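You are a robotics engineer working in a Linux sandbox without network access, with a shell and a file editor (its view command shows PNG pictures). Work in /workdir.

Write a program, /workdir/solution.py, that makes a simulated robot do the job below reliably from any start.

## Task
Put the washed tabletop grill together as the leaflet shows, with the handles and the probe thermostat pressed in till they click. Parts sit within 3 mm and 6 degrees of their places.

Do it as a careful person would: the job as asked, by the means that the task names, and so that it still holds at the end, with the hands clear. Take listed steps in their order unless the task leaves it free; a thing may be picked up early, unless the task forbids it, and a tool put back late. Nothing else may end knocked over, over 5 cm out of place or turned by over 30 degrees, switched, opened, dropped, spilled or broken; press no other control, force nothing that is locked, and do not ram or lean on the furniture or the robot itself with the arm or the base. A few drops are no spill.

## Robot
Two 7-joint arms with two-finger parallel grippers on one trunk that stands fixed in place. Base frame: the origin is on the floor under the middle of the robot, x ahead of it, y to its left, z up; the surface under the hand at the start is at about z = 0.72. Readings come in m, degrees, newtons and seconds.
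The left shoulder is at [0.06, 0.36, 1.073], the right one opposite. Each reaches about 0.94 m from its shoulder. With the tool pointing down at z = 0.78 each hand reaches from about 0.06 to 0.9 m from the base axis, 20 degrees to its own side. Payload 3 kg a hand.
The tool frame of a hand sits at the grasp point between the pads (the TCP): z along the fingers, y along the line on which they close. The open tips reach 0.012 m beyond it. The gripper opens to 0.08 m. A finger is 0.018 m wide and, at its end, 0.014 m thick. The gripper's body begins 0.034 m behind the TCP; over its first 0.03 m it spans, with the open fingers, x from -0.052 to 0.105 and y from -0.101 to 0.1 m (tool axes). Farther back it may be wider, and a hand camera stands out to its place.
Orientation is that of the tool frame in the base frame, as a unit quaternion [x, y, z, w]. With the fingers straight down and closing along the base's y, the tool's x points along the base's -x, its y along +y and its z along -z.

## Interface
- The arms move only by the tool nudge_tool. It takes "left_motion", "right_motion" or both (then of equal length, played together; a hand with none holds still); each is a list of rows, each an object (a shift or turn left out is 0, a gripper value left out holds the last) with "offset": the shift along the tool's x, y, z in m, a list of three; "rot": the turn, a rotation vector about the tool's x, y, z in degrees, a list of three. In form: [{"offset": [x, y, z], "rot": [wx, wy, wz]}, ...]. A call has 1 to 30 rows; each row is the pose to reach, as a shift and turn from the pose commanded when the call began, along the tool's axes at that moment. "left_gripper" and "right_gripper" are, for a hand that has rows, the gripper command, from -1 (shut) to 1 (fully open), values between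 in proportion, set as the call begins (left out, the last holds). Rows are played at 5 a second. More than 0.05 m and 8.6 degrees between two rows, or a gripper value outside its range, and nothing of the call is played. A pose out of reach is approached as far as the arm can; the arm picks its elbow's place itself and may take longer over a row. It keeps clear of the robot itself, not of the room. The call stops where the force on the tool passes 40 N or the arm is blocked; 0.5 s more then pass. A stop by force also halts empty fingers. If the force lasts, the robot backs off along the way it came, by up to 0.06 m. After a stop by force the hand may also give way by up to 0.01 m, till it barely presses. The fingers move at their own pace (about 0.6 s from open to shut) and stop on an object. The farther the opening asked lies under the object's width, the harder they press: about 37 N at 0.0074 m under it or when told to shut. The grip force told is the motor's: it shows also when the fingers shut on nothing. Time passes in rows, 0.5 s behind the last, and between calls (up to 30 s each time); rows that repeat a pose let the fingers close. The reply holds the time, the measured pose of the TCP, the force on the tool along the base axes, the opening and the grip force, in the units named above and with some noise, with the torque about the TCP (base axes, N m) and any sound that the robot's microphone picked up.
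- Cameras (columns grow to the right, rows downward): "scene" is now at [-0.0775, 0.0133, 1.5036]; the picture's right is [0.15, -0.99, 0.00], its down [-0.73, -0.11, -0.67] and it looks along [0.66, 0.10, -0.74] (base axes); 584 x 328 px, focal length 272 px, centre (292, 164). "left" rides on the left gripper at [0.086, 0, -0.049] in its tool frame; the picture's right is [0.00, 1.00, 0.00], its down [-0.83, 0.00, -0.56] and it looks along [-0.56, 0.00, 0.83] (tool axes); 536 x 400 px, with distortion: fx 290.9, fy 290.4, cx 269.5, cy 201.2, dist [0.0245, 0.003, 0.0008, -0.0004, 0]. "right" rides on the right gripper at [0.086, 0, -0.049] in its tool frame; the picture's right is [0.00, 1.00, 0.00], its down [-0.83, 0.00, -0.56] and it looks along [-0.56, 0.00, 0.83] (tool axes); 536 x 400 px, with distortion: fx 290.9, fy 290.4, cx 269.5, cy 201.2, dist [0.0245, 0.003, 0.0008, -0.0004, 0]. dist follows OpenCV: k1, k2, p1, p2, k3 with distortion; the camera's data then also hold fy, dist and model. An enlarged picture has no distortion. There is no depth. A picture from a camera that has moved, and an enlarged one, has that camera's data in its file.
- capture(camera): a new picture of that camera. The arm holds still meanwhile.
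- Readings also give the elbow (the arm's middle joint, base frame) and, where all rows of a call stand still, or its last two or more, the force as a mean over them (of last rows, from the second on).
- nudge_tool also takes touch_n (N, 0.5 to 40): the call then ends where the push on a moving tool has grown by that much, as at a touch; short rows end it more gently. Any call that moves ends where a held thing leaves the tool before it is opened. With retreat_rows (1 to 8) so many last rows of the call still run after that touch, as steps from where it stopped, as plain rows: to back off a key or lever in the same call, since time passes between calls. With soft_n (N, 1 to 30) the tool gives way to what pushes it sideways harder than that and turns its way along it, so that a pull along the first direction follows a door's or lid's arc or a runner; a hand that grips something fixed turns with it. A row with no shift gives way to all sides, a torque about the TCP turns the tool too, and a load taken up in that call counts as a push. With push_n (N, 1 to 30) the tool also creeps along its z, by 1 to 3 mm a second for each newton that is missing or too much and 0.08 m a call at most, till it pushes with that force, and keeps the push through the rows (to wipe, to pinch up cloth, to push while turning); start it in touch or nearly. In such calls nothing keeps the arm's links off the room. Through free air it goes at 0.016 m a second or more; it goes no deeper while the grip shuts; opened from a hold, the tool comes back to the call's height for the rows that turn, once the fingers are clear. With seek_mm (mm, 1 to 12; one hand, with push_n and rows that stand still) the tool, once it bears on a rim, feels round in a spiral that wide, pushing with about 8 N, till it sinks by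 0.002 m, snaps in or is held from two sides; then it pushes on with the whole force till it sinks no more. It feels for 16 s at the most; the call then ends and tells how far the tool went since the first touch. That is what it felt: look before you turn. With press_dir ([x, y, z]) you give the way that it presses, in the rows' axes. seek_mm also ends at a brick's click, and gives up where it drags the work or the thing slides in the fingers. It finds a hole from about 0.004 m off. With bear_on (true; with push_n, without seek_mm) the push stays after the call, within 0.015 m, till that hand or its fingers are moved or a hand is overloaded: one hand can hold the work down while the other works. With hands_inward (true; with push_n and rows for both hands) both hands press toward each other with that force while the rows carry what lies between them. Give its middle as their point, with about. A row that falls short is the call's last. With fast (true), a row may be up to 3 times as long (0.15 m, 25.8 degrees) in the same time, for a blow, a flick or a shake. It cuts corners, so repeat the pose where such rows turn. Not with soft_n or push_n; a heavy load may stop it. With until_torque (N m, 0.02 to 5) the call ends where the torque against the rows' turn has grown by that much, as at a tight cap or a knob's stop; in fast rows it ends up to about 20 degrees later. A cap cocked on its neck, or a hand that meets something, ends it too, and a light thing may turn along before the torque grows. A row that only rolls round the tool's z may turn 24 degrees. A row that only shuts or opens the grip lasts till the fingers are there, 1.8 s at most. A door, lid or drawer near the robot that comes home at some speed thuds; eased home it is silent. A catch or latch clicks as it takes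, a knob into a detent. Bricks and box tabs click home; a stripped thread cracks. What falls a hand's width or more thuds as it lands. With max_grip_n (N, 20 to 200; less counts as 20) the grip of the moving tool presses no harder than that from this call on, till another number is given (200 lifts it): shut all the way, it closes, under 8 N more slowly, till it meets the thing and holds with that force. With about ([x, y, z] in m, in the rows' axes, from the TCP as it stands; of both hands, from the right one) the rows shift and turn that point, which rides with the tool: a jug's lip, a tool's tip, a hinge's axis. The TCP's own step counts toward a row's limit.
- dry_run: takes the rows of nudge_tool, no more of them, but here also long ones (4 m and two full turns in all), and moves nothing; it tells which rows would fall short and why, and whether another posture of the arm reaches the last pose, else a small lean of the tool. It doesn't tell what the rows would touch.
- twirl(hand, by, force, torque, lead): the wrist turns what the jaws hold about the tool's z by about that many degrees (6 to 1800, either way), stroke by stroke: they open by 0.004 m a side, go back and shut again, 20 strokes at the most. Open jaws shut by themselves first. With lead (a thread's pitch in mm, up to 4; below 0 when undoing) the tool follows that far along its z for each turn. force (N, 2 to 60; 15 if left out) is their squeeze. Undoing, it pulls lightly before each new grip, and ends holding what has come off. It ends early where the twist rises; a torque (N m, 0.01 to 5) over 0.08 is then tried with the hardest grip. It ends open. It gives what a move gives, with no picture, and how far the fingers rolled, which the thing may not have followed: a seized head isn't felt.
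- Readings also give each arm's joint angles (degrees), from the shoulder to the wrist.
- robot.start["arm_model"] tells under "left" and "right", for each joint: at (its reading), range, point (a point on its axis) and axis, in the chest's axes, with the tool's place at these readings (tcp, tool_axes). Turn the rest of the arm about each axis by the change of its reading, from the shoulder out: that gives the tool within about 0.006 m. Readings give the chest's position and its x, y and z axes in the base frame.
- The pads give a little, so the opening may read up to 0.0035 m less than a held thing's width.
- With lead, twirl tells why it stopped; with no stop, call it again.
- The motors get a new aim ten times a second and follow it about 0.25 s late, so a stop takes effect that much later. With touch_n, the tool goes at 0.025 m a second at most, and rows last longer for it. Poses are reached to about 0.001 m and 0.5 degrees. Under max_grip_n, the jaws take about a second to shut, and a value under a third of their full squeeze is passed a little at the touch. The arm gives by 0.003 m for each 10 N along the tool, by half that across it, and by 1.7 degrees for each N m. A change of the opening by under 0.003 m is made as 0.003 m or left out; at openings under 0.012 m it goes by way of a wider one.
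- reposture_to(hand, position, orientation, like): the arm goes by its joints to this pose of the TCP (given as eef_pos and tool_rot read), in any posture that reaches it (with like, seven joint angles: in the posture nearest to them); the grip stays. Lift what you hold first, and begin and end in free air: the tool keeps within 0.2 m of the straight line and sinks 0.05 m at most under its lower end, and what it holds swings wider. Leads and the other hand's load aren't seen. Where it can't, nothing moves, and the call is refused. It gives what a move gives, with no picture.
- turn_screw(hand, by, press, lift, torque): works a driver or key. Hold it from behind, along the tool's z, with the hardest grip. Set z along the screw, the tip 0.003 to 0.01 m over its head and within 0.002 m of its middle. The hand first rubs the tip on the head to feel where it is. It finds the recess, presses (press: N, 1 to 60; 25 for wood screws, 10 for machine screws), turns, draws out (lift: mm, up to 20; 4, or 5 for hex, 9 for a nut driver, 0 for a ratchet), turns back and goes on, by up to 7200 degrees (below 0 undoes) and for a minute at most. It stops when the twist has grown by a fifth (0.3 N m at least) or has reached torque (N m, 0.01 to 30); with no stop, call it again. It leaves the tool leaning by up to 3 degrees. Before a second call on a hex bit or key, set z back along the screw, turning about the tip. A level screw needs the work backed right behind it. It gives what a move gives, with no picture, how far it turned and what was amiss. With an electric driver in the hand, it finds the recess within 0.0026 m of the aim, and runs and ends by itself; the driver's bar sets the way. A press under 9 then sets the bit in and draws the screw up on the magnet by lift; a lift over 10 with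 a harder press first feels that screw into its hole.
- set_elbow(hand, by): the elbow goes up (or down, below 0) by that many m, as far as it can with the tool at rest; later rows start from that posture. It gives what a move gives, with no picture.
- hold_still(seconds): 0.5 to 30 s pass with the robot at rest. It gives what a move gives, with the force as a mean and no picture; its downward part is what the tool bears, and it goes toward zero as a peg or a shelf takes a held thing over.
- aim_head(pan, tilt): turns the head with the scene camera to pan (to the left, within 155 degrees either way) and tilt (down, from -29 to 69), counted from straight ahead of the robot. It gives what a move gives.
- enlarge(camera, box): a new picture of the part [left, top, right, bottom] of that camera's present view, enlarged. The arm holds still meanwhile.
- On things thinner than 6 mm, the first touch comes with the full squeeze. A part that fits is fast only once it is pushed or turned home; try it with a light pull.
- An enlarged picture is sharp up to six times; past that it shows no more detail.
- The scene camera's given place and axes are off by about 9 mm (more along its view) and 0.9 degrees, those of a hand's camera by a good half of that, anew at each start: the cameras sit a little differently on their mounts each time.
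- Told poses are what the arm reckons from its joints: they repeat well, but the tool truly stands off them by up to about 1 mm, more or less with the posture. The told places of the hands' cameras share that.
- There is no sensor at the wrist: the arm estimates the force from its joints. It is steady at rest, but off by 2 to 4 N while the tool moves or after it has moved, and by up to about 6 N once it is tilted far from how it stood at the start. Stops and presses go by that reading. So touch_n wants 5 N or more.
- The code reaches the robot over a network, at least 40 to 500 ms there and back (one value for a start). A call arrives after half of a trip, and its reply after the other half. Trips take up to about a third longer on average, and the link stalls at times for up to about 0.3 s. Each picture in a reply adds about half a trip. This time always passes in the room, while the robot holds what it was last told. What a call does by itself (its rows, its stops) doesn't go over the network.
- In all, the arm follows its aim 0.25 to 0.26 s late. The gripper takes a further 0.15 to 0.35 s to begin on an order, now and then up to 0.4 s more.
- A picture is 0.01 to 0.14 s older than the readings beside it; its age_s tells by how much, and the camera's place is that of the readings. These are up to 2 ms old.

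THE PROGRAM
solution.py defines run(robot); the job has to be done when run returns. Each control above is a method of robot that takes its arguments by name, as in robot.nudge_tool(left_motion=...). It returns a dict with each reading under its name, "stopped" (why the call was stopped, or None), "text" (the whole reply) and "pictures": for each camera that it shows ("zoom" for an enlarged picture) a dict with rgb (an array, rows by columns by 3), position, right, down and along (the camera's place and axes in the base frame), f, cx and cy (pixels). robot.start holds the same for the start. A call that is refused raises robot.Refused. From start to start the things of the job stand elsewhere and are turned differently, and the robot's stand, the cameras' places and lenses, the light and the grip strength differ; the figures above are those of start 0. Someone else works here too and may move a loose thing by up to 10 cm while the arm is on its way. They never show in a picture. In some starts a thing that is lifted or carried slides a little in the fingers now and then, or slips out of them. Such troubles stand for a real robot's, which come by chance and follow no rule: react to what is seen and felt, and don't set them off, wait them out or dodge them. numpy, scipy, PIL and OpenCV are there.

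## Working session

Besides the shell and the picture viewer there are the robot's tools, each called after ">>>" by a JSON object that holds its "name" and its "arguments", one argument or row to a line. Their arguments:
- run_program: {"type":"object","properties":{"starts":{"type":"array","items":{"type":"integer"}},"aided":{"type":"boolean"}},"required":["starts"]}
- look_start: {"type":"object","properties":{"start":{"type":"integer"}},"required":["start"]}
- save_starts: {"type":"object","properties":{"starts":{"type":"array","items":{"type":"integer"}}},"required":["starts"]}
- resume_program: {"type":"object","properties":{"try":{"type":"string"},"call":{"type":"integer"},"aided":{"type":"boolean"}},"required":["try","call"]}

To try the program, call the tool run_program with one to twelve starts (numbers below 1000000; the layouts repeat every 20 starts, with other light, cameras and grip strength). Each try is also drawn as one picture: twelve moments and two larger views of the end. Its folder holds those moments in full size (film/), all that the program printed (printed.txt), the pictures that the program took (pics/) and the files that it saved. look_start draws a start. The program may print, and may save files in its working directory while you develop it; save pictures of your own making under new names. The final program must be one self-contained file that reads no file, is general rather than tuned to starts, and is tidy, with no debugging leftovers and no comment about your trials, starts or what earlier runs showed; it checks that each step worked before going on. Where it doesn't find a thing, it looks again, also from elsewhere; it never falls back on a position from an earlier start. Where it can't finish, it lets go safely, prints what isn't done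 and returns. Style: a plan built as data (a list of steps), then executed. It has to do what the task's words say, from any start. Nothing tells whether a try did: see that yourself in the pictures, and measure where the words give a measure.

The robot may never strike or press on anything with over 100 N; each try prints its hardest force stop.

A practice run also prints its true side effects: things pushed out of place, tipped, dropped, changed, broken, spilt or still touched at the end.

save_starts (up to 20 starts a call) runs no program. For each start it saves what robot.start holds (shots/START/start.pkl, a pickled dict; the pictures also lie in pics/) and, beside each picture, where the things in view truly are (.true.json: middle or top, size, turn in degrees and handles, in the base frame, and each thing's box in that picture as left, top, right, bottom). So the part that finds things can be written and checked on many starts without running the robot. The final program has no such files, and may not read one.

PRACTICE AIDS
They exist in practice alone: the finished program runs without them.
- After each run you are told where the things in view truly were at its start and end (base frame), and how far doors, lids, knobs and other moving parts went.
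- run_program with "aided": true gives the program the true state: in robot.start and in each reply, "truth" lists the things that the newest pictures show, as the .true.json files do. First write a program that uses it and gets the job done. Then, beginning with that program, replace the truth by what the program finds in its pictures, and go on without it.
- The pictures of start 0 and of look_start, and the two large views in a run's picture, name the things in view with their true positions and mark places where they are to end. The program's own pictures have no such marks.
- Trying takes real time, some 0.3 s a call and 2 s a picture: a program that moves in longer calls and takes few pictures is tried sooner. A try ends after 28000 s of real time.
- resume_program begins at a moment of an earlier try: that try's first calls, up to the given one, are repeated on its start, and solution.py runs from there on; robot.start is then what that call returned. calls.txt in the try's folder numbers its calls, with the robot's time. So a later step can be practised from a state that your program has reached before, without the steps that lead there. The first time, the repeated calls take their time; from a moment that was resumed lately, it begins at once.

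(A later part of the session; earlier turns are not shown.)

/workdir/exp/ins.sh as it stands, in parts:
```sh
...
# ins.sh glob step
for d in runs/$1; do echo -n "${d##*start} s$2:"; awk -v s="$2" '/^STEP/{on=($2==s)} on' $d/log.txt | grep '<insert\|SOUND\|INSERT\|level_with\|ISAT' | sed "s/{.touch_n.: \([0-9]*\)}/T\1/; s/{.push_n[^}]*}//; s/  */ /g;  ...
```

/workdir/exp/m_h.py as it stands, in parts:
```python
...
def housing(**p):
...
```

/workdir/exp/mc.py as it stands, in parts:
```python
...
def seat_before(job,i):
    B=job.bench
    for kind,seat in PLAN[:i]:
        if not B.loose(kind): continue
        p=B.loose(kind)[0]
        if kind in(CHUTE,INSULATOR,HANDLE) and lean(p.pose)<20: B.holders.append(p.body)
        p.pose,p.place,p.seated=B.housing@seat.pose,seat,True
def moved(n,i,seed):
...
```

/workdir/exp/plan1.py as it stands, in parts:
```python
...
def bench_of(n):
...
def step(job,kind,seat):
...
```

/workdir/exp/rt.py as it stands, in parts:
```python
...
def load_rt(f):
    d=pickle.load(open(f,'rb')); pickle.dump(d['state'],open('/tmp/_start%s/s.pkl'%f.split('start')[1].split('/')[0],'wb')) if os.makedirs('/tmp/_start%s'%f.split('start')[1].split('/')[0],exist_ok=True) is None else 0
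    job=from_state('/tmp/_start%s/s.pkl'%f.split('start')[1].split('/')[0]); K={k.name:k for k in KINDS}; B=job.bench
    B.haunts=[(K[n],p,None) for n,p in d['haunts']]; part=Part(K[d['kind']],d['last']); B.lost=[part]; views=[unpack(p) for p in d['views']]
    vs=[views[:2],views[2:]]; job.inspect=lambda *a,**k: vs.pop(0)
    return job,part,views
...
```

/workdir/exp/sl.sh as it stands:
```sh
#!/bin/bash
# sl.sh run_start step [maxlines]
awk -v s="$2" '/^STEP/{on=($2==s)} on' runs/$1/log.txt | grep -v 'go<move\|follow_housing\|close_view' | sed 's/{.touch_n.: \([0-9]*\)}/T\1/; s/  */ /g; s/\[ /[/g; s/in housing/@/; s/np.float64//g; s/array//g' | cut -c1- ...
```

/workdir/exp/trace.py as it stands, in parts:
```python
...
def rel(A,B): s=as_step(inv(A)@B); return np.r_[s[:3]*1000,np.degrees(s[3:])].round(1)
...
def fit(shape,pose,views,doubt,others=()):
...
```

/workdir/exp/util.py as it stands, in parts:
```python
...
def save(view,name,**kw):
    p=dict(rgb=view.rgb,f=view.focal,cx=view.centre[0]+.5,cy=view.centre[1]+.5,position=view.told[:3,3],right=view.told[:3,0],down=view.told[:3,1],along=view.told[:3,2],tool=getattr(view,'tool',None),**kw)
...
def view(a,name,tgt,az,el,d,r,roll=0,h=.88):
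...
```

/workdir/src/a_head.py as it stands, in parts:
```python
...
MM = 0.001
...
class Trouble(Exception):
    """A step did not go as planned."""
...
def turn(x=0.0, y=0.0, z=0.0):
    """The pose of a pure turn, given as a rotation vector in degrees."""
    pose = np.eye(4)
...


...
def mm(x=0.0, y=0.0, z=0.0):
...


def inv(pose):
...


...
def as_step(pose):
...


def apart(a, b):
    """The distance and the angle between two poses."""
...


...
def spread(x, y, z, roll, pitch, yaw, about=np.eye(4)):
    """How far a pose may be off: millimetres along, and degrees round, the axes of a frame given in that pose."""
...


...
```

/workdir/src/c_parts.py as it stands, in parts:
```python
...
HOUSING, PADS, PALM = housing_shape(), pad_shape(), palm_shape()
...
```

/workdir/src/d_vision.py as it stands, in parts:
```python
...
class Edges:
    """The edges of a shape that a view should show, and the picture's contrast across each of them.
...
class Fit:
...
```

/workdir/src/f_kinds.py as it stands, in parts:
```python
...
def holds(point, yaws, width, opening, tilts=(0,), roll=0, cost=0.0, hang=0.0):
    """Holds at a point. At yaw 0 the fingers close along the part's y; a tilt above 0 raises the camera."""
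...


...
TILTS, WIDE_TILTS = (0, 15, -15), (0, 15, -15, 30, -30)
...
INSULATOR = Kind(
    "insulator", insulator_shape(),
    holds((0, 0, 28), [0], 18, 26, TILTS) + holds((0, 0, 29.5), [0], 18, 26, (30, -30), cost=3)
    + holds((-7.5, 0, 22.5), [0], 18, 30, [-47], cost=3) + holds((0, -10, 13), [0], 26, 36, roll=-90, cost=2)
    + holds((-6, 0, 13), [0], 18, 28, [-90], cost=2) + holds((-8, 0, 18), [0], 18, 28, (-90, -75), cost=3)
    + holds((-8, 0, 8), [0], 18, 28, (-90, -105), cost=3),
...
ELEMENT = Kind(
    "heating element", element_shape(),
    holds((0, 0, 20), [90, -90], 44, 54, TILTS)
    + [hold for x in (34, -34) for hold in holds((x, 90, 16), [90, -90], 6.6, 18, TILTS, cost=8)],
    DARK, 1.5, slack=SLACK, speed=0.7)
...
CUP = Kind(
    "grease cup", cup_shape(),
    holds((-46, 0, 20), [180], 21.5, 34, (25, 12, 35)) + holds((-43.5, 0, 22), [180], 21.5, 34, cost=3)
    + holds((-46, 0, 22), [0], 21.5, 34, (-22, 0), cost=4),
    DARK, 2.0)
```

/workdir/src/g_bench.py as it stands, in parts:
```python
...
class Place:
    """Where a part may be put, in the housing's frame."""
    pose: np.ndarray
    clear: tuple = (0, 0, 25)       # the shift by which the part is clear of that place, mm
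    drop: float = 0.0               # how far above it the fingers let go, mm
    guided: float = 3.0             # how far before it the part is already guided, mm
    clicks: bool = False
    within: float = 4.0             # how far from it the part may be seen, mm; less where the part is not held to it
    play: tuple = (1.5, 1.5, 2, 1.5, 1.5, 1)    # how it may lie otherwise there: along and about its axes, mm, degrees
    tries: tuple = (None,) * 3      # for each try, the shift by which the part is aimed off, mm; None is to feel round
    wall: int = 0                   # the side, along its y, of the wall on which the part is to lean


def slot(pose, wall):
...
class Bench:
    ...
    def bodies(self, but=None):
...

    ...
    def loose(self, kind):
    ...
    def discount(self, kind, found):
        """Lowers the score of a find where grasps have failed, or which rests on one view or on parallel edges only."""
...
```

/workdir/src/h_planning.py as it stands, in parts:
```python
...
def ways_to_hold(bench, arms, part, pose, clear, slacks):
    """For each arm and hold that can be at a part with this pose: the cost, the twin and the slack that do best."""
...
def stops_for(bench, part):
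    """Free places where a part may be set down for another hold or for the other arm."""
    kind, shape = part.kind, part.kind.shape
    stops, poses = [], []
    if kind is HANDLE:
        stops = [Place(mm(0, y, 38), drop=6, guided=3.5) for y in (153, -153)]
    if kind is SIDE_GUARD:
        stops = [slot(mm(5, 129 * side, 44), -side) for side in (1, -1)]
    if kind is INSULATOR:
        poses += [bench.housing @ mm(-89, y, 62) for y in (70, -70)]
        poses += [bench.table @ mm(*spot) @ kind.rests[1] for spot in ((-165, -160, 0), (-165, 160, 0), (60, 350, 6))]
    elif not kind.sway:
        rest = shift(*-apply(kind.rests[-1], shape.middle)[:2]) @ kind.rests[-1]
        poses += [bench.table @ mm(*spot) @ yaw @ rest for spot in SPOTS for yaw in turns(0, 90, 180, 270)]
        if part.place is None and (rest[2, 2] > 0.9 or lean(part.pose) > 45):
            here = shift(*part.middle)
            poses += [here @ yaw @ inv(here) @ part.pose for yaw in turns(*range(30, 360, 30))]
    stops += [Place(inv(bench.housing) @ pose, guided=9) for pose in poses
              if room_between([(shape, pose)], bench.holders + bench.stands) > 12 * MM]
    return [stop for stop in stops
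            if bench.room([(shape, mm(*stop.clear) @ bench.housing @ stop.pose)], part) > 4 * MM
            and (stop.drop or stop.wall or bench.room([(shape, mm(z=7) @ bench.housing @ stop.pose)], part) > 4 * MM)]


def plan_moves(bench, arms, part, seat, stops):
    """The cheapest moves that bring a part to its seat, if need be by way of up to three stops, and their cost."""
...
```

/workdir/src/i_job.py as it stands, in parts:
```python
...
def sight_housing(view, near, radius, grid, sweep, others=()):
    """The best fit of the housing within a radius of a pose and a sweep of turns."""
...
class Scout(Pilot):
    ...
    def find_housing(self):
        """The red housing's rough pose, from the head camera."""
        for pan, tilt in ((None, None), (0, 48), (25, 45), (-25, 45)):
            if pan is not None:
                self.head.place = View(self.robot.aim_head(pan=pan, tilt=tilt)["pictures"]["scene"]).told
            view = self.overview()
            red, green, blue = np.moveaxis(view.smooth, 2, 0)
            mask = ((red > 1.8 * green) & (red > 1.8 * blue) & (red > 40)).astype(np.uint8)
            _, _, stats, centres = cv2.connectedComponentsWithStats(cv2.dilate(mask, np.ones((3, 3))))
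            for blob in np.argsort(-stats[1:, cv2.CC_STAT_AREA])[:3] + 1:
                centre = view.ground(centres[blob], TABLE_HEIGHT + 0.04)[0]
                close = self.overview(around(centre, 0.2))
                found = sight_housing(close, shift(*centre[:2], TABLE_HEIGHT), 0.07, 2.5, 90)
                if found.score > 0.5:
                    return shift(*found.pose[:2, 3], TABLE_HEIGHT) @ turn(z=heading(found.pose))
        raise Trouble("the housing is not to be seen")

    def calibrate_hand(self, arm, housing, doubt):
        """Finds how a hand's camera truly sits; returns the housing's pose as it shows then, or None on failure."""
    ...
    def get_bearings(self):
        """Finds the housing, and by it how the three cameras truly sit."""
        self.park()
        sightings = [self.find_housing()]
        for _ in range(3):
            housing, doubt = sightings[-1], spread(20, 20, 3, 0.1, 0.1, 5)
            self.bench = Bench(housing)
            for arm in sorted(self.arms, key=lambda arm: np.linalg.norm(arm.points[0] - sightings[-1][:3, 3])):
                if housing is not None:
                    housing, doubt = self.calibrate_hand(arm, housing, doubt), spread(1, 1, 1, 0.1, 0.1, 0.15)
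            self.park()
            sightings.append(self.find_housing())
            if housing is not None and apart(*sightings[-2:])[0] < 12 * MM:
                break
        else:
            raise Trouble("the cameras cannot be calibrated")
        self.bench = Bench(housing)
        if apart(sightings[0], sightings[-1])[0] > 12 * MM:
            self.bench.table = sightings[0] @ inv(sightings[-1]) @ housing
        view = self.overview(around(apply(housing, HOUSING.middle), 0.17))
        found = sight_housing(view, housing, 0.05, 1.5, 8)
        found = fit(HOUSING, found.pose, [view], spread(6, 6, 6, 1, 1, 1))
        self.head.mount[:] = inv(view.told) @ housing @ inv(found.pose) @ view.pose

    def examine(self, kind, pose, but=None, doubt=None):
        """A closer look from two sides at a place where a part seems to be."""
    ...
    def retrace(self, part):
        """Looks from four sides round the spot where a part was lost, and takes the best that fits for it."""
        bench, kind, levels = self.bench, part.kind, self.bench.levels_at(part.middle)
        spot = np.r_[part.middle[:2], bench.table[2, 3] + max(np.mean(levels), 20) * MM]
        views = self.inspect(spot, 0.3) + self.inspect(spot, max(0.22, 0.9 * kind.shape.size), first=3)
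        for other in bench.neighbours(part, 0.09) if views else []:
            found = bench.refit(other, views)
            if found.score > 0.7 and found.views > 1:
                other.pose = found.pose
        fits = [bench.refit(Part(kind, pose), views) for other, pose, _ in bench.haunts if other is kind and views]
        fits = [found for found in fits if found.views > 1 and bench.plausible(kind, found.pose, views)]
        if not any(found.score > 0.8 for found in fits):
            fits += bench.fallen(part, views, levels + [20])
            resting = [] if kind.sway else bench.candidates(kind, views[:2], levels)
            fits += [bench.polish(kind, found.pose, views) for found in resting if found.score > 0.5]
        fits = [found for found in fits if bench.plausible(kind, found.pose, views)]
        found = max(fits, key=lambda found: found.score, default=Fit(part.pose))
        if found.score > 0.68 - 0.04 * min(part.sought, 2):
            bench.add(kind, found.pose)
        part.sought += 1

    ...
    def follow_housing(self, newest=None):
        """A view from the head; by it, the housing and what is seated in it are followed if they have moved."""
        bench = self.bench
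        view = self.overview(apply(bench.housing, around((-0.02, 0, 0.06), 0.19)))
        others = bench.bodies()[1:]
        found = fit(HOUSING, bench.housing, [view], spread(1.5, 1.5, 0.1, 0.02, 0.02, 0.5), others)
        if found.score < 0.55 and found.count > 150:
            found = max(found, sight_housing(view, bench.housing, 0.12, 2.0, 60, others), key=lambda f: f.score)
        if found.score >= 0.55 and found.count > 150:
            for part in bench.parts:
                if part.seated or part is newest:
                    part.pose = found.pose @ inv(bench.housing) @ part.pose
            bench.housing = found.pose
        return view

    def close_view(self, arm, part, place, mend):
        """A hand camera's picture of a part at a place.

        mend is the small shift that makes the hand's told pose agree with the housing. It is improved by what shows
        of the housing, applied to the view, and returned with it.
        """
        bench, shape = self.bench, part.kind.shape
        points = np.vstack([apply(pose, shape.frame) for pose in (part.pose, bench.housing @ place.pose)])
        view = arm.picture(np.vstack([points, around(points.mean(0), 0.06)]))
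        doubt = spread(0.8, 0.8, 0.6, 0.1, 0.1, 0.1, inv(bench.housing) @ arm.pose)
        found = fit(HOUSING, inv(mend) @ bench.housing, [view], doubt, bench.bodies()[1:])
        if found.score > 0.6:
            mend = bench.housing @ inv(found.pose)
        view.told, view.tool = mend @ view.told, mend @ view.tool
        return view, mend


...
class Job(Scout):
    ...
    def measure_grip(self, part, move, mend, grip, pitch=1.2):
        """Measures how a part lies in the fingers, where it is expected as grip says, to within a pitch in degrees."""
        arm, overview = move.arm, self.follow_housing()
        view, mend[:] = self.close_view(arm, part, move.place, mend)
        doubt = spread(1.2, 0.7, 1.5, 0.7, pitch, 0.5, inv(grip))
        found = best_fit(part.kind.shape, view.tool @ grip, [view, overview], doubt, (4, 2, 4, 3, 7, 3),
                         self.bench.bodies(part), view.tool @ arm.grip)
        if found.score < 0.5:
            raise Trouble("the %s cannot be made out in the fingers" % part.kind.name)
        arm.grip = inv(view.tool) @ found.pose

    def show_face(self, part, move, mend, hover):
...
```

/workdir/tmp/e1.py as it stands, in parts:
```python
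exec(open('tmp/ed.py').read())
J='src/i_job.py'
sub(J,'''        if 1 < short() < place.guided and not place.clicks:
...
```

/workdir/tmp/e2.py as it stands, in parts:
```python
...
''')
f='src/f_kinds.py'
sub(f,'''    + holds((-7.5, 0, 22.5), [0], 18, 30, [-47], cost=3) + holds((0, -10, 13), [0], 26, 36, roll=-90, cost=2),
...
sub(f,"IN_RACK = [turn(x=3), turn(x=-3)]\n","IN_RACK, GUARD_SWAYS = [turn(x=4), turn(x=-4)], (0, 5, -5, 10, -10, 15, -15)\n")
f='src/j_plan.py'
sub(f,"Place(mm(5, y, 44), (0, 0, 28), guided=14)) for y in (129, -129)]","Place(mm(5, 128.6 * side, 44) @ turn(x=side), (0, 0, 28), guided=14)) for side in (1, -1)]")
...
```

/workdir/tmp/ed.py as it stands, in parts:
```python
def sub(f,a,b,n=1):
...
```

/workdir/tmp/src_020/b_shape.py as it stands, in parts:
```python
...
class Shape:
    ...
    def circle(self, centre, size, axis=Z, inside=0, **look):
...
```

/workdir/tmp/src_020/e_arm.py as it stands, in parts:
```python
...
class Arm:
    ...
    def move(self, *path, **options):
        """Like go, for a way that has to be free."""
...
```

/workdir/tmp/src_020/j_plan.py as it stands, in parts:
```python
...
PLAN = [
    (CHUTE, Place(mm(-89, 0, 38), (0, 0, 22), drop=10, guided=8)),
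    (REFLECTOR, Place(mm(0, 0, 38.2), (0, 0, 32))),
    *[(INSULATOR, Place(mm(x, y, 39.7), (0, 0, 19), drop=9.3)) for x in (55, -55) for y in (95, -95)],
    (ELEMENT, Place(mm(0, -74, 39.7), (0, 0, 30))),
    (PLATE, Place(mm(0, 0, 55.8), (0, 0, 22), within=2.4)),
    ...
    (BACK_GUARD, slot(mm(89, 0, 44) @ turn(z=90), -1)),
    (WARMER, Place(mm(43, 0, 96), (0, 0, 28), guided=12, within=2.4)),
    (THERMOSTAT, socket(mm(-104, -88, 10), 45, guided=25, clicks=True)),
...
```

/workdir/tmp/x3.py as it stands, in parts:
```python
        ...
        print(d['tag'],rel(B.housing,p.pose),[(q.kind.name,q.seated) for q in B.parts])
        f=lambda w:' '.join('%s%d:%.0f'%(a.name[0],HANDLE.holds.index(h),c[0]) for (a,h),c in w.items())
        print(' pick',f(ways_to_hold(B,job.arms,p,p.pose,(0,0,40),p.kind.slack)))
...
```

```bash
cd /workdir && cat > tmp/x.py <<'E'
from exp.rt import *
from PIL import Image
job,part,views=load_rt('runs/021_start87/rt02.pkl'); B=job.bench; P=B.housing@mm(-91,-317,7)@turn(z=1.7); ims=[]
for v in views:
    f=fit(CUP.shape,P,[v],spread(3,3,.3,.2,.2,2),B.bodies()); print('%.2f'%f.score,f.count,rel(B.housing,f.pose),rel(B.housing,v.pose)[:3])
    im=cv2.resize(v.rgb,None,fx=2,fy=2); e=Edges(v,CUP.shape,P,3,B.bodies())
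    for p in e.pixels: cv2.circle(im,(int((p[0]*2+.5)*16),int((p[1]*2+.5)*16)),14,(0,255,0),-1,cv2.LINE_AA,4)
    c=(e.pixels.mean(0)*2).astype(int); ims.append(im[max(c[1]-130,0):,max(c[0]-130,0):][:260,:260])
Image.fromarray(np.hstack(ims)).save('tmp/a.png')
E
OMP_NUM_THREADS=1 ./py tmp/x.py; awk '/^STEP/{on=($2==15)} on' runs/021_start87/log.txt | grep -B14 'RETRACE' | cut -c1-140 | sed 's/  */ /g'
```

```text
0.62 347 [ -91.3 -316.2    7.    -0.    -0.     1.6] [-221.2 -339.3  297. ]
0.51 345 [ -93.7 -315.5    7.    -0.    -0.     1.6] [-138.3 -447.6  297.1]
0.65 352 [ -90.1 -315.7    7.    -0.    -0.     1.5] [-206.  -420.7  199.8]
0.75 351 [ -90.1 -316.3    6.9   -0.    -0.     1.8] [-206.8 -259.1  199.4]
 #531 t1039 l go<move<travel n20 g34 err [-0.6 -0.5 -0.4 0. -0. 0.2] F [ 0.6 -1.9 1.1] gap 33.6 q [ 23 25 32 129 -62 40 -42] 
 #532 t1041 l go<move<travel n6 g34 err [-0. -0.4 -0. 0. -0.1 -0.1] F [ 0.3 -2. 2.2] gap 33.6 q 
 FIT f242_follow_housing_housing 0.81/211 moved [-0.1 0.1 0. 0. -0. -0. ] in housing [-0.1 0.1 0. 0. -0. -0. ]
 FIT f243_take_cup 0.08/290 moved [-2. 1.7 0.2 0.1 -0.1 1.2] in housing [-110.3 -337.9 7.4 0.3 -0.3 1.3]
 FIT f244_take_cup 0.33/238 moved [13.9 2.6 -0.1 -0.1 0.3 1.3] in housing [ -94.4 -337.1 7.1 0.1 0.2 1.3]
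 TROUBLE Lost('the grease cup is not where it was') call 535
 #537 t1045 l go<move<let_go n6 err [ 0.3 -0.8 1.2 0.1 -0. -0.1] F [ 1.5 -1.3 0.5] gap 33.6 q 
 #538 t1050 l go<move<travel n20 g80.0 err [ 0.1 -0.1 -0. -0.1 -0.3 -0.2] F [-0.7 -1.2 -0.7] gap 80.0 q [ 14 -29 -9 161 -14 48 -17] 
 #539 t1052 l go<move<travel n6 g80.0 err [-0.1 0.2 0.4 0. 0.2 0.3] F [ 1. -1.7 -1.3] gap 80.0 q 
 FIT f245_follow_housing_housing 0.80/448 moved [ 0.2 -0.1 0. -0. 0. -0. ] in housing [ 0.2 -0.1 0. -0. 0. -0. ]
 #541 t1055 r go<move<travel n9 g80.0 err [-0.8 -0.3 0.1 0.1 0.1 0.3] F [ 1.2 1.8 -0.2] gap 79.8 q [ 20 -9 5 146 7 54 21] 
 #543 t1058 r go<move<travel n12 g80.0 err [-0.5 -0.5 0.4 0.1 -0.1 -0.2] F [ 0.4 -0.8 2.2] gap 79.8 q [ 22 -9 2 147 -12 50 -43] 
 #545 t1061 r go<move<travel n7 g80.0 err [ 0.2 -0.2 0. -0.1 -0. 0.3] F [ 2.4 -1.4 0.2] gap 79.8 q 
 #547 t1064 r go<move<travel n13 g80.0 err [ 0.2 0.1 -0.3 0.2 -0.2 -0.2] F [ 0.2 -1.5 -2.3] gap 79.8 q [ 23 1 8 153 -3 26 73] 
 RETRACE 2 grease cup last [-108.4 -339.6 7.2 0.2 -0.1 0.1] -> [] 27s
```

View /workdir/tmp/a.png

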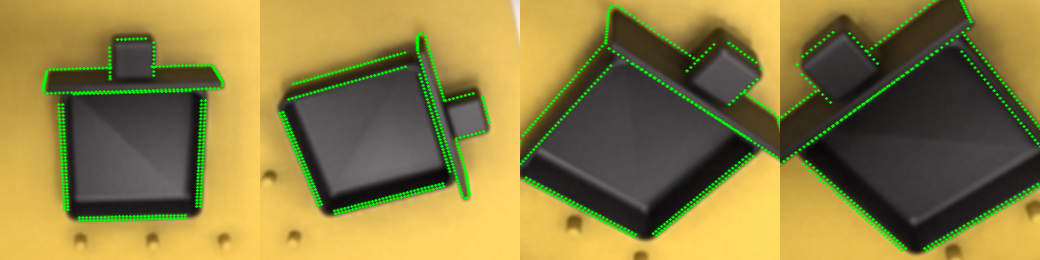

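```bash
cd /workdir && for a in "85 15" "82 15"; do set -- $a; echo "== $a"; exp/sl.sh 021_start$1 $2 300 260 | grep 'TAKE\|INSERT\|ISAT\|verify\|examine\|feel<insert\|level_with\|feel<put' | sed 's/q \[.*\] stopped/stopped/; s/(left hand)//; s/(right hand)//; s/go<feel<//' | cut -c1-165 | head -22; done; awk '/^STEP/{on=($2>=14)} on' runs/021_start85/log.txt | grep 'follow_housing_h\|STEP\|press_home' | sed 's/  */ /g; s/in housing.*//' | awk '{print}' | cut -c1-130 | grep -v 'moved \[ *-\?0\.[0-3]\? *-\?0\.[0-3]\? '
```

```text
== 85 15
 TAKE grease cup left hold 1 slack 0 at [-106.9 -347.2 7.7 0.4 -1.2 -39.5] to [-72.3 0. 10. 0. 0. 0. ]
 #471 t870 l level_with_table n16 T5 err [0.2 0.9 -3.7 -0.2 0.1 -0.3] F [1.2 -1.4 -2.7] gap 21.8 stopped in row 15 : TOUCH 
 #473 t874 l insert n20 T8 err [-30.2 -0.1 -5.9 0.2 -0.1 -0.3] F [1.4 0.7 -3.4] gap 21.8 stopped in row 8 : TOUCH 
 #474 t876 l insert n20 T11 err [-22.8 0.2 -5.1 0.2 -0.2 0. ] F [2.2 1.1 -1.4] gap 21.8 stopped in row 6 : TOUCH 
 INSERT False off [-78.8 -1. 0. ] clicked False
 #475 t877 l put n5 T14 err [-0.1 -0.6 0.8 -0.3 0.4 0.1] F [0.9 1. -2.5] gap 21.8 q 
 #479 t883 l level_with_table n16 T5 err [0.9 -0.3 -3.5 0.1 0.2 -0.1] F [1.1 0. -0.9] gap 21.8 stopped in row 14 : TOUCH 
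 #481 t887 l insert n20 T8 err [-30.1 0.6 -5.9 -0. -0.5 -0.3] F [2.9 0.8 -3.3] gap 21.8 stopped in row 8 : TOUCH 
 #482 t891 l insert n20 T11 err [-0.1 -0.4 -0.3 0. 0.4 0.5] F [3.1 -0.7 -2. ] gap 21.8 q [45 25 -7 145 -78 5 -64] 
 #483 t896 l insert n20 T11 err [0.7 0.4 -0.1 -0.1 0.1 -0. ] F [1.3 -0.5 -2.1] gap 21.8 q [42 26 -5 144 -73 5 -70] 
 #484 t901 l insert n20 T11 err [-0.4 -0.1 0. -0.3 -0.1 0. ] F [0.5 -3.2 -2. ] gap 21.8 q [38 27 -4 142 -69 6 -76] 
 #485 t904 l insert n14 T11 err [-6. 0.2 -1.1 0.4 0.1 -0.1] F [-1. -0.4 -2.5] gap 21.8 stopped in row 12 : TOUCH 
 INSERT True off [-1.1 -0.2 -0.2] clicked False
 FIT f215_verify_cup 0.52/12 0.52/12 0.00/0 moved [-1.1 -0.1 0.1 -0. 0. -0.1] @ [-73.4 -0.1 10.1 -0. 0. -0.1]
 FIT f216_verify_cup 0.52/12 0.52/12 0.00/0 moved [-0.9 -0.5 0.3 -0.1 0.2 -0.6] @ [-73.2 -0.5 10.3 -0.1 0.2 -0.6]
 FIT f218_examine_cup 0.89/150 0.96/83 0.81/67 moved [0.1 0.3 -0.3 0.1 0.8 -1. ] @ [-72.2 0.3 9.7 0.1 0.8 -1. ]
 ISAT True [0.1 0.3 -0.3 0.1 0.8 -1. ]
== 82 15
 TAKE grease cup right hold 1 slack 0 at [-111.4 -339.3 7. 0.3 -0.9 -0.2] to [-72.3 0. 10. 0. 0. 0. ]
 #651 t1218 r level_with_table n16 T5 err [0.4 -0.1 -3.9 -0.1 0.4 -0. ] F [0.6 0.2 3.1] gap 21.4 stopped in row 14 : TOUCH 
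 #653 t1224 r insert n20 T8 err [-0.6 0.5 0.4 0. -0.3 -0.2] F [-1.9 -2.4 1.9] gap 21.4 q [43 64 18 70 -37 45 -104] 
 #654 t1230 r insert n29 T8 err [-7. -1. -1.4 0.2 0. -0.1] F [-3. -0.2 0.3] gap 21.4 stopped in row 27 : TOUCH 
 #655 t1232 r insert n8 T11 err [-6. -0.8 -1.4 0.2 0. -0.1] F [-2.2 -0.8 0.3] gap 21.4 q stopped in row 7 : TOUCH 
 INSERT True off [-1.1 0.8 0.1] clicked False
 FIT f277_verify_cup 0.19/92 0.48/11 0.01/81 moved [-0.4 0.9 0.1 -0. 0. -0.4] @ [-72.7 0.9 10.1 -0. 0. -0.4]
 FIT f278_verify_cup 0.21/75 0.48/11 0.01/64 moved [-0.2 1.3 0.4 -0.1 0.2 -0.1] @ [-72.5 1.3 10.4 -0.1 0.2 -0.1]
 FIT f280_examine_cup 0.64/198 0.56/127 0.79/71 moved [-2.1 0.8 0.4 -0. 0.2 -0. ] @ [-74.4 0.8 10.4 -0. 0.2 -0. ]
 FIT f281_examine_cup 0.67/198 0.60/127 0.77/71 moved [-1.6 0.6 1.4 -1.8 -0.7 0.4] @ [-73.9 0.6 11.4 -1.8 -0.7 0.4]
 FIT f282_examine_cup 0.80/198 0.83/127 0.74/71 moved [-1.1 0.3 2.9 0.7 0.1 0.4] @ [-73.9 1.3 12.9 0.7 0.1 -0. ]
 FIT f283_examine_cup 0.82/198 0.86/127 0.74/71 moved [-1.1 0.2 2.8 0.5 0. 0.3] @ [-73.9 1.1 12.9 0.5 0. -0.1]
 ISAT False [-1.6 1.3 2.9 0.7 0.1 -0. ]
 TAKE grease cup right hold 0 slack 0 at [-73.9 1.3 12.9 0.7 0.1 -0. ] to [-72.3 0. 10. 0. 0. 0. ]
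 #694 t1298 r level_with_table n16 T5 err [1.5 -0.9 -4.4 0. 0.3 -0.1] F [-0.9 1.2 3.5] gap 21.4 stopped in row 14 : TOUCH 
 #696 t1304 r insert n20 T8 err [-0.1 -0.2 -0.5 -0.1 -0.1 -0. ] F [-1.7 0.3 0.4] gap 21.4 q [50 61 10 75 -49 39 -89] 
 #697 t1310 r insert n29 T8 err [-5.8 -0.2 -2.8 -0.1 0.1 0.1] F [-4.1 -2.7 1.3] gap 21.4 stopped in row 26 : TOUCH 
 INSERT True off [-0.5 0.2 0.1] clicked False
 FIT f296_verify_cup 0.90/25 0.95/22 0.00/3 moved [-0.4 0.4 0.2 -0. 0.1 -0.2] @ [-72.7 0.4 10.2 -0. 0.1 -0.2]
 ISAT True [-0.4 0.4 0.2 -0. 0.1 -0.2]
 ISAT True [-0.4 0.4 0.2 -0. 0.1 -0.2]
STEP 14 probe thermostat call 411 t 770 real 1638
 FIT f187_follow_housing_housing 0.45/80 moved [-0. -6.2 0. 0. -0. -0.4] 
 #439 t820 l go<feel<press_home n11 {'touch_n': 16} err [-6.1 0.5 -2.5 -0.1 -0.1 -0.1] F [-12.8 6.3 0. ] gap 39.8 q [ 38 32 9 131 
 #440 t822 l go<move<press_home n3 err [ 0.5 0.2 -0. 0.1 0.1 -0.3] F [ 2.6 3.9 -2.2] gap 39.8 q 
 #441 t825 l go<feel<press_home n11 {'touch_n': 25} err [-7.1 1.1 -3. -0.1 -0.1 0.1] F [-13.9 5.8 -0.2] gap 39.8 q [ 38 32 9 131 -
 #442 t826 l go<move<press_home n3 err [ 0.1 -0.1 0.1 -0. 0.1 0.1] F [ 2.3 5.1 -2.1] gap 39.8 q 
 #443 t829 l go<feel<press_home n13 {'touch_n': 30} err [-7.4 1.6 -3.7 -0.2 -0.4 -0.3] F [-15.6 3. 0.5] gap 39.8 q [ 38 32 9 131 -
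 #444 t831 l go<move<press_home n3 err [ 1.9 0. 0.7 0.1 0. -0.1] F [ 6.5 2.8 -3.5] gap 39.8 q 
 FIT f195_follow_housing_housing 0.12/63 moved [ 1.6 0.6 0. 0. 0. -0.4] 
STEP 15 grease cup call 448 t 835 real 1761
 FIT f198_follow_housing_housing 0.84/236 moved [ 2. -1.1 0. -0. 0. 0.9] 
 FIT f201_follow_housing_housing 0.33/220 moved [-0.1 -4.5 0. 0. 0. 0.1] 
```

```bash
cd /workdir && for d in runs/021_start*; do echo ${d: -2} $(awk '/^STEP/{on=($2==14)} on' $d/log.txt | grep 'feel<insert\|feel<press_home\|SOUND\|INSERT' | sed "s/.*touch_n': \([0-9]*\)} err \[\([^]]*\)\] F \[\([^]]*\)\].*/T\1 F(\3)/; s/.*SOUND.*/SNAP/; s/INSERT//; s/clicked//" | sed 's/  */ /g; s/( /(/g'); done | cut -c1-250
```

```text
80 T8 F(-2.1 -0.5 0. ) T16 F(-14.8 -3.8 2.9) T25 F(-17.9 -3.8 5.3) SNAP True off [0.5 0.9 0.4] True
81 T8 F(2.2 2.4 -1.6) T16 F(-0.9 1.3 -0.8) SNAP T25 F(-0.9 -0.1 0. ) True off [-0.5 -0.2 0.5] True
82 T8 F(-5.4 2.8 -1.6) SNAP T16 F(-3.9 0.6 -3.8) True off [-1.8 0. -1.3] True
83
84 T8 F(-3.8 -0.1 -1.7) SNAP T16 F(-3.2 1.5 -1.1) True off [-0.2 -1.2 0.6] True
85 T8 F(2.2 2.9 -3. ) T16 F(-12.8 6.3 0. ) T25 F(-13.9 5.8 -0.2) SNAP T30 F(-15.6 3. 0.5) True off [ 2.8 -1.7 0.8] True
86 T8 F(-2.6 -1.1 0.8) SNAP T16 F(0.2 -1.9 2.1) True off [ 0.4 -0. 0.8] True
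87 T8 F(-0.9 0.1 1.2) T16 F(-13.4 -1. 3.1) T25 F(-16.5 -3.1 3.8) SNAP T30 F(-1.2 0.1 1.3) True off [1.2 0.1 1. ] True
88 T8 F(1.4 1.1 -1. ) T16 F(-13.3 -1.4 -1.7) SNAP T25 F(-15.1 -9.7 0.6) True off [ 1.5 -0.8 -1.9] True
89 T8 F(-1.6 0.4 0.5) SNAP T16 F(-2.1 1.9 1.2) True off [-0.8 1.2 0.3] True
90 T8 F(-1.4 -4.5 1.5) SNAP T16 F(0.7 -5.4 1.5) True off [-1. -1.2 0.7] True
91 T8 F(-1.1 -0.6 1.1) SNAP T16 F(2.5 -3.3 -0.5) True off [-1.9 -1.2 0.9] True
```

```bash
cd /workdir && python3 - <<'E'
exec(open('tmp/ed.py').read())
sub('src/i_job.py',"""        found = sight_housing(view, housing, 0.05, 1.5, 8)
        found = fit(HOUSING, found.pose, [view], spread(6, 6, 6, 1, 1, 1))
""","""        sightings = [sight_housing(view, mm(z=level) @ housing, 0.06, 1.5, 8) for level in range(-45, 46, 15)]
        found = fit(HOUSING, max(sightings, key=lambda found: found.score).pose, [view], spread(6, 6, 6, 1, 1, 1))
""")
sub('src/i_job.py',"""            found = max(found, sight_housing(view, bench.housing, 0.12, 2.0, 60, others), key=lambda f: f.score)
""","""            moved = sight_housing(view, bench.housing, 0.12, 2.0, 60, others)
            found = moved if moved.score > 0.65 else found
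""")
sub('src/i_job.py',"""        found = fit(HOUSING, inv(mend) @ bench.housing, [view], doubt, bench.bodies()[1:])
        if found.score > 0.6:
""","""        found = fit(HOUSING, inv(mend) @ bench.housing, [view], doubt, bench.bodies()[1:])
        if found.score > 0.6 and (found.count > 85 or apart(inv(mend) @ bench.housing, found.pose)[0] < 1.8 * MM):
""")
sub('src/i_job.py',"""        found = max(fits, key=lambda found: found.score, default=Fit(part.pose))
        if found.score > 0.68 - 0.04""","""        found = max(fits, key=lambda found: found.score, default=Fit(part.pose))
        if 0.42 < found.score < 0.68:
            found = max(found, bench.discount(kind, self.examine(kind, found.pose)), key=lambda found: found.score)
        if found.score > 0.68 - 0.04""")
sub('src/f_kinds.py',"""    + [hold for x in (34, -34) for hold in holds((x, 90, 16), [90, -90], 6.6, 18, TILTS, cost=8)],""",
"""    + [hold for x in (34, -34) for roll in (0, 15, -15)
       for hold in holds((x, 55, 16), [90, -90], 6.6, 18, TILTS, roll, cost=8 + abs(roll) / 15)],""")
sub('src/j_plan.py',"(0, 0, 28), guided=12, within=2.4)","(0, 0, 26), drop=2, guided=10, within=2.2)")
E
cat > tmp/x.py <<'E'
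from exp.plan1 import *
from exp.mc import seat_before
for n in range(20):
    job=bench_of(n); seat_before(job,6); print(n,step(job,*PLAN[6]),end='; ',flush=True)
E
OMP_NUM_THREADS=1 ./py tmp/x.py; echo; for d in runs/021_start*; do echo ${d: -2} $(awk '/^STEP/{on=($2==7)} on' $d/log.txt | grep 'ISAT' | uniq | sed 's/ISAT//') $(grep TRUTH $d/log.txt | grep -o 'cooking_plate([^|]*'); done
```

```text
0 r0; 1 r0; 2 FAIL; 3 r0; 4 r0; 5 r0; 6 r0; 7 r0; 8 l1s6; 9 r0; 10 r0; 11 r0; 12 r0; 13 r0; 14 r0; 15 r1s-11+l3; 16 r0; 17 r0; 18 r0; 19 r0; 
80 True [-1.1 -0.1 0.5 0. 0.4 0.2] cooking_plate(0,0,70
81 True [ 0.3 0.4 1.7 -0.2 0. 0.1] cooking_plate(0,1,70
82 True [ 0.5 -0.3 1. 0. -0. 0.3] cooking_plate(1,0,70
83 cooking_plate(-96,339,19
84 True [0.4 2.2 0.6 0.1 0.2 0.8] cooking_plate(1,2,70
85 True [-1.1 -0.2 0.6 -0.1 0.2 -0.1] cooking_plate(-1,0,70
86 True [ 0.1 0.9 1. 0.1 0.2 -0. ] cooking_plate(1,1,70
87 True [-0.9 0.9 1.1 -0.4 0.2 0. ] cooking_plate(0,1,70
88 False [-1.6 -1. 1.8 0.1 0.2 0. ] True [ 0.6 -1.7 1.6 -0. 0.3 -0.1] cooking_plate(-1,-1,70
89 True [-1.2 0.9 1. -0.1 -0. -0. ] cooking_plate(-1,1,70
90 True [-0.2 1.2 0.3 0.2 0.7 0.5] cooking_plate(1,1,70
91 True [-0.5 0.7 0.5 0.1 0. 0.2] cooking_plate(-1,1,70
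```

```bash
cd /workdir && cat > tmp/x.py <<'E'
from exp.plan1 import *
from exp.mc import seat_before
job=bench_of(2); seat_before(job,6); B=job.bench; p=B.loose(ELEMENT)[0]
for y in(55,62,70,80):
  ELEMENT.holds[6:]=[hold for x in (34, -34) for roll in (0, 15, -15) for hold in holds((x, y, 16), [90, -90], 6.6, 18, TILTS, roll, cost=8 + abs(roll) / 15)]
  f=lambda w:' '.join('%s%d:%.0f'%(a.name[0],ELEMENT.holds.index(h),c[0]) for (a,h),c in w.items())
  print(y,'pick',f(ways_to_hold(B,job.arms,p,p.pose,(0,0,40),[0])))
  c,ms=plan_moves(B,job.arms,p,PLAN[6][1],stops_for(B,p)); print(c,[(m.arm.name,ELEMENT.holds.index(m.hold),m.slack,(as_step(m.place.pose)*[1000,1000,1000,57,57,57]).round()) for m in ms])
print([(as_step(s.pose)*[1000,1000,1000,57,57,57]).round()[[0,1,5]].tolist() for s in stops_for(B,p)])
E
OMP_NUM_THREADS=1 ./py tmp/x.py
```

```text
55 pick 
inf []
62 pick r11:3
inf []
70 pick r9:6
31.58635668933041 [('right', 9, 0, array([  79., -298.,    6.,   -0.,   -0., -105.])), ('left', 4, 0, array([  0., -74.,  40.,   0.,   0.,   0.]))]
80 pick r9:4
32.21983265955312 [('right', 9, 0, array([  98., -266.,    6.,   -0.,   -0., -135.])), ('left', 0, 0, array([  0., -74.,  40.,   0.,   0.,   0.]))]
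[[-153.0, -182.0, 0.0], [-153.0, -38.0, 179.0], [-153.0, -72.0, 0.0], [-153.0, 72.0, 179.0], [-153.0, 38.0, 0.0], [-153.0, 182.0, 179.0], [90.0, -402.0, 0.0], [90.0, -258.0, 179.0], [131.0, -248.0, -165.0], [98.0, -266.0, -135.0], [79.0, -298.0, -105.0], [78.0, -335.0, -76.0], [96.0, -368.0, -46.0], [128.0, -387.0, -16.0], [165.0, -388.0, 14.0], [198.0, -370.0, 44.0], [217.0, -338.0, 74.0], [218.0, -301.0, 103.0], [200.0, -268.0, 133.0]]
```

```bash
cd /workdir && python3 - <<'E'
exec(open('tmp/ed.py').read())
sub('src/f_kinds.py',"""    + [hold for x in (34, -34) for roll in (0, 15, -15)
       for hold in holds((x, 55, 16), [90, -90], 6.6, 18, TILTS, roll, cost=8 + abs(roll) / 15)],""",
"""    + [hold for x in (34, -34) for y, roll in ((55, 0), (55, 15), (55, -15), (72, 0))
       for hold in holds((x, y, 16), [90, -90], 6.6, 18, TILTS, roll, cost=y / 6)],""")
sub('src/g_bench.py',"""    wall: int = 0                   # the side, along its y, of the wall on which the part is to lean
""","""    wall: int = 0                   # the side, along its y, of the wall on which the part is to lean
    exact: bool = True              # whether the part has to be measured in the fingers before it goes there
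""")
sub('src/h_planning.py',"stops += [Place(inv(bench.housing) @ pose, guided=9) for pose in poses","stops += [Place(inv(bench.housing) @ pose, guided=9, exact=kind is INSULATOR) for pose in poses")
sub('src/i_job.py',"""        if found.score < 0.5:
            raise Trouble("the %s cannot be made out in the fingers" % part.kind.name)
        arm.grip = inv(view.tool) @ found.pose
""","""        if found.score > 0.5:
            arm.grip = inv(view.tool) @ found.pose
        elif move.place.exact:
            raise Trouble("the %s cannot be made out in the fingers" % part.kind.name)
""")
E
cat > tmp/x.py <<'E'
from exp.plan1 import *
from exp.mc import seat_before
for n in (2,8,15):
    t=time.time(); job=bench_of(n); seat_before(job,6); print(n,step(job,*PLAN[6]),'%.0fs'%(time.time()-t),end='; ',flush=True)
E
OMP_NUM_THREADS=1 ./py tmp/x.py; ./mk; (OMP_NUM_THREADS=1 nohup ./py exp/mc.py "[0,2,13,6,1,7]" "range(20)" 3 > tmp/mc.out 2>&1 &)
```

```text
2 r27(5)+l4 9s; 8 l1s6 2s; 15 r1s-11+l3 8s; 
```

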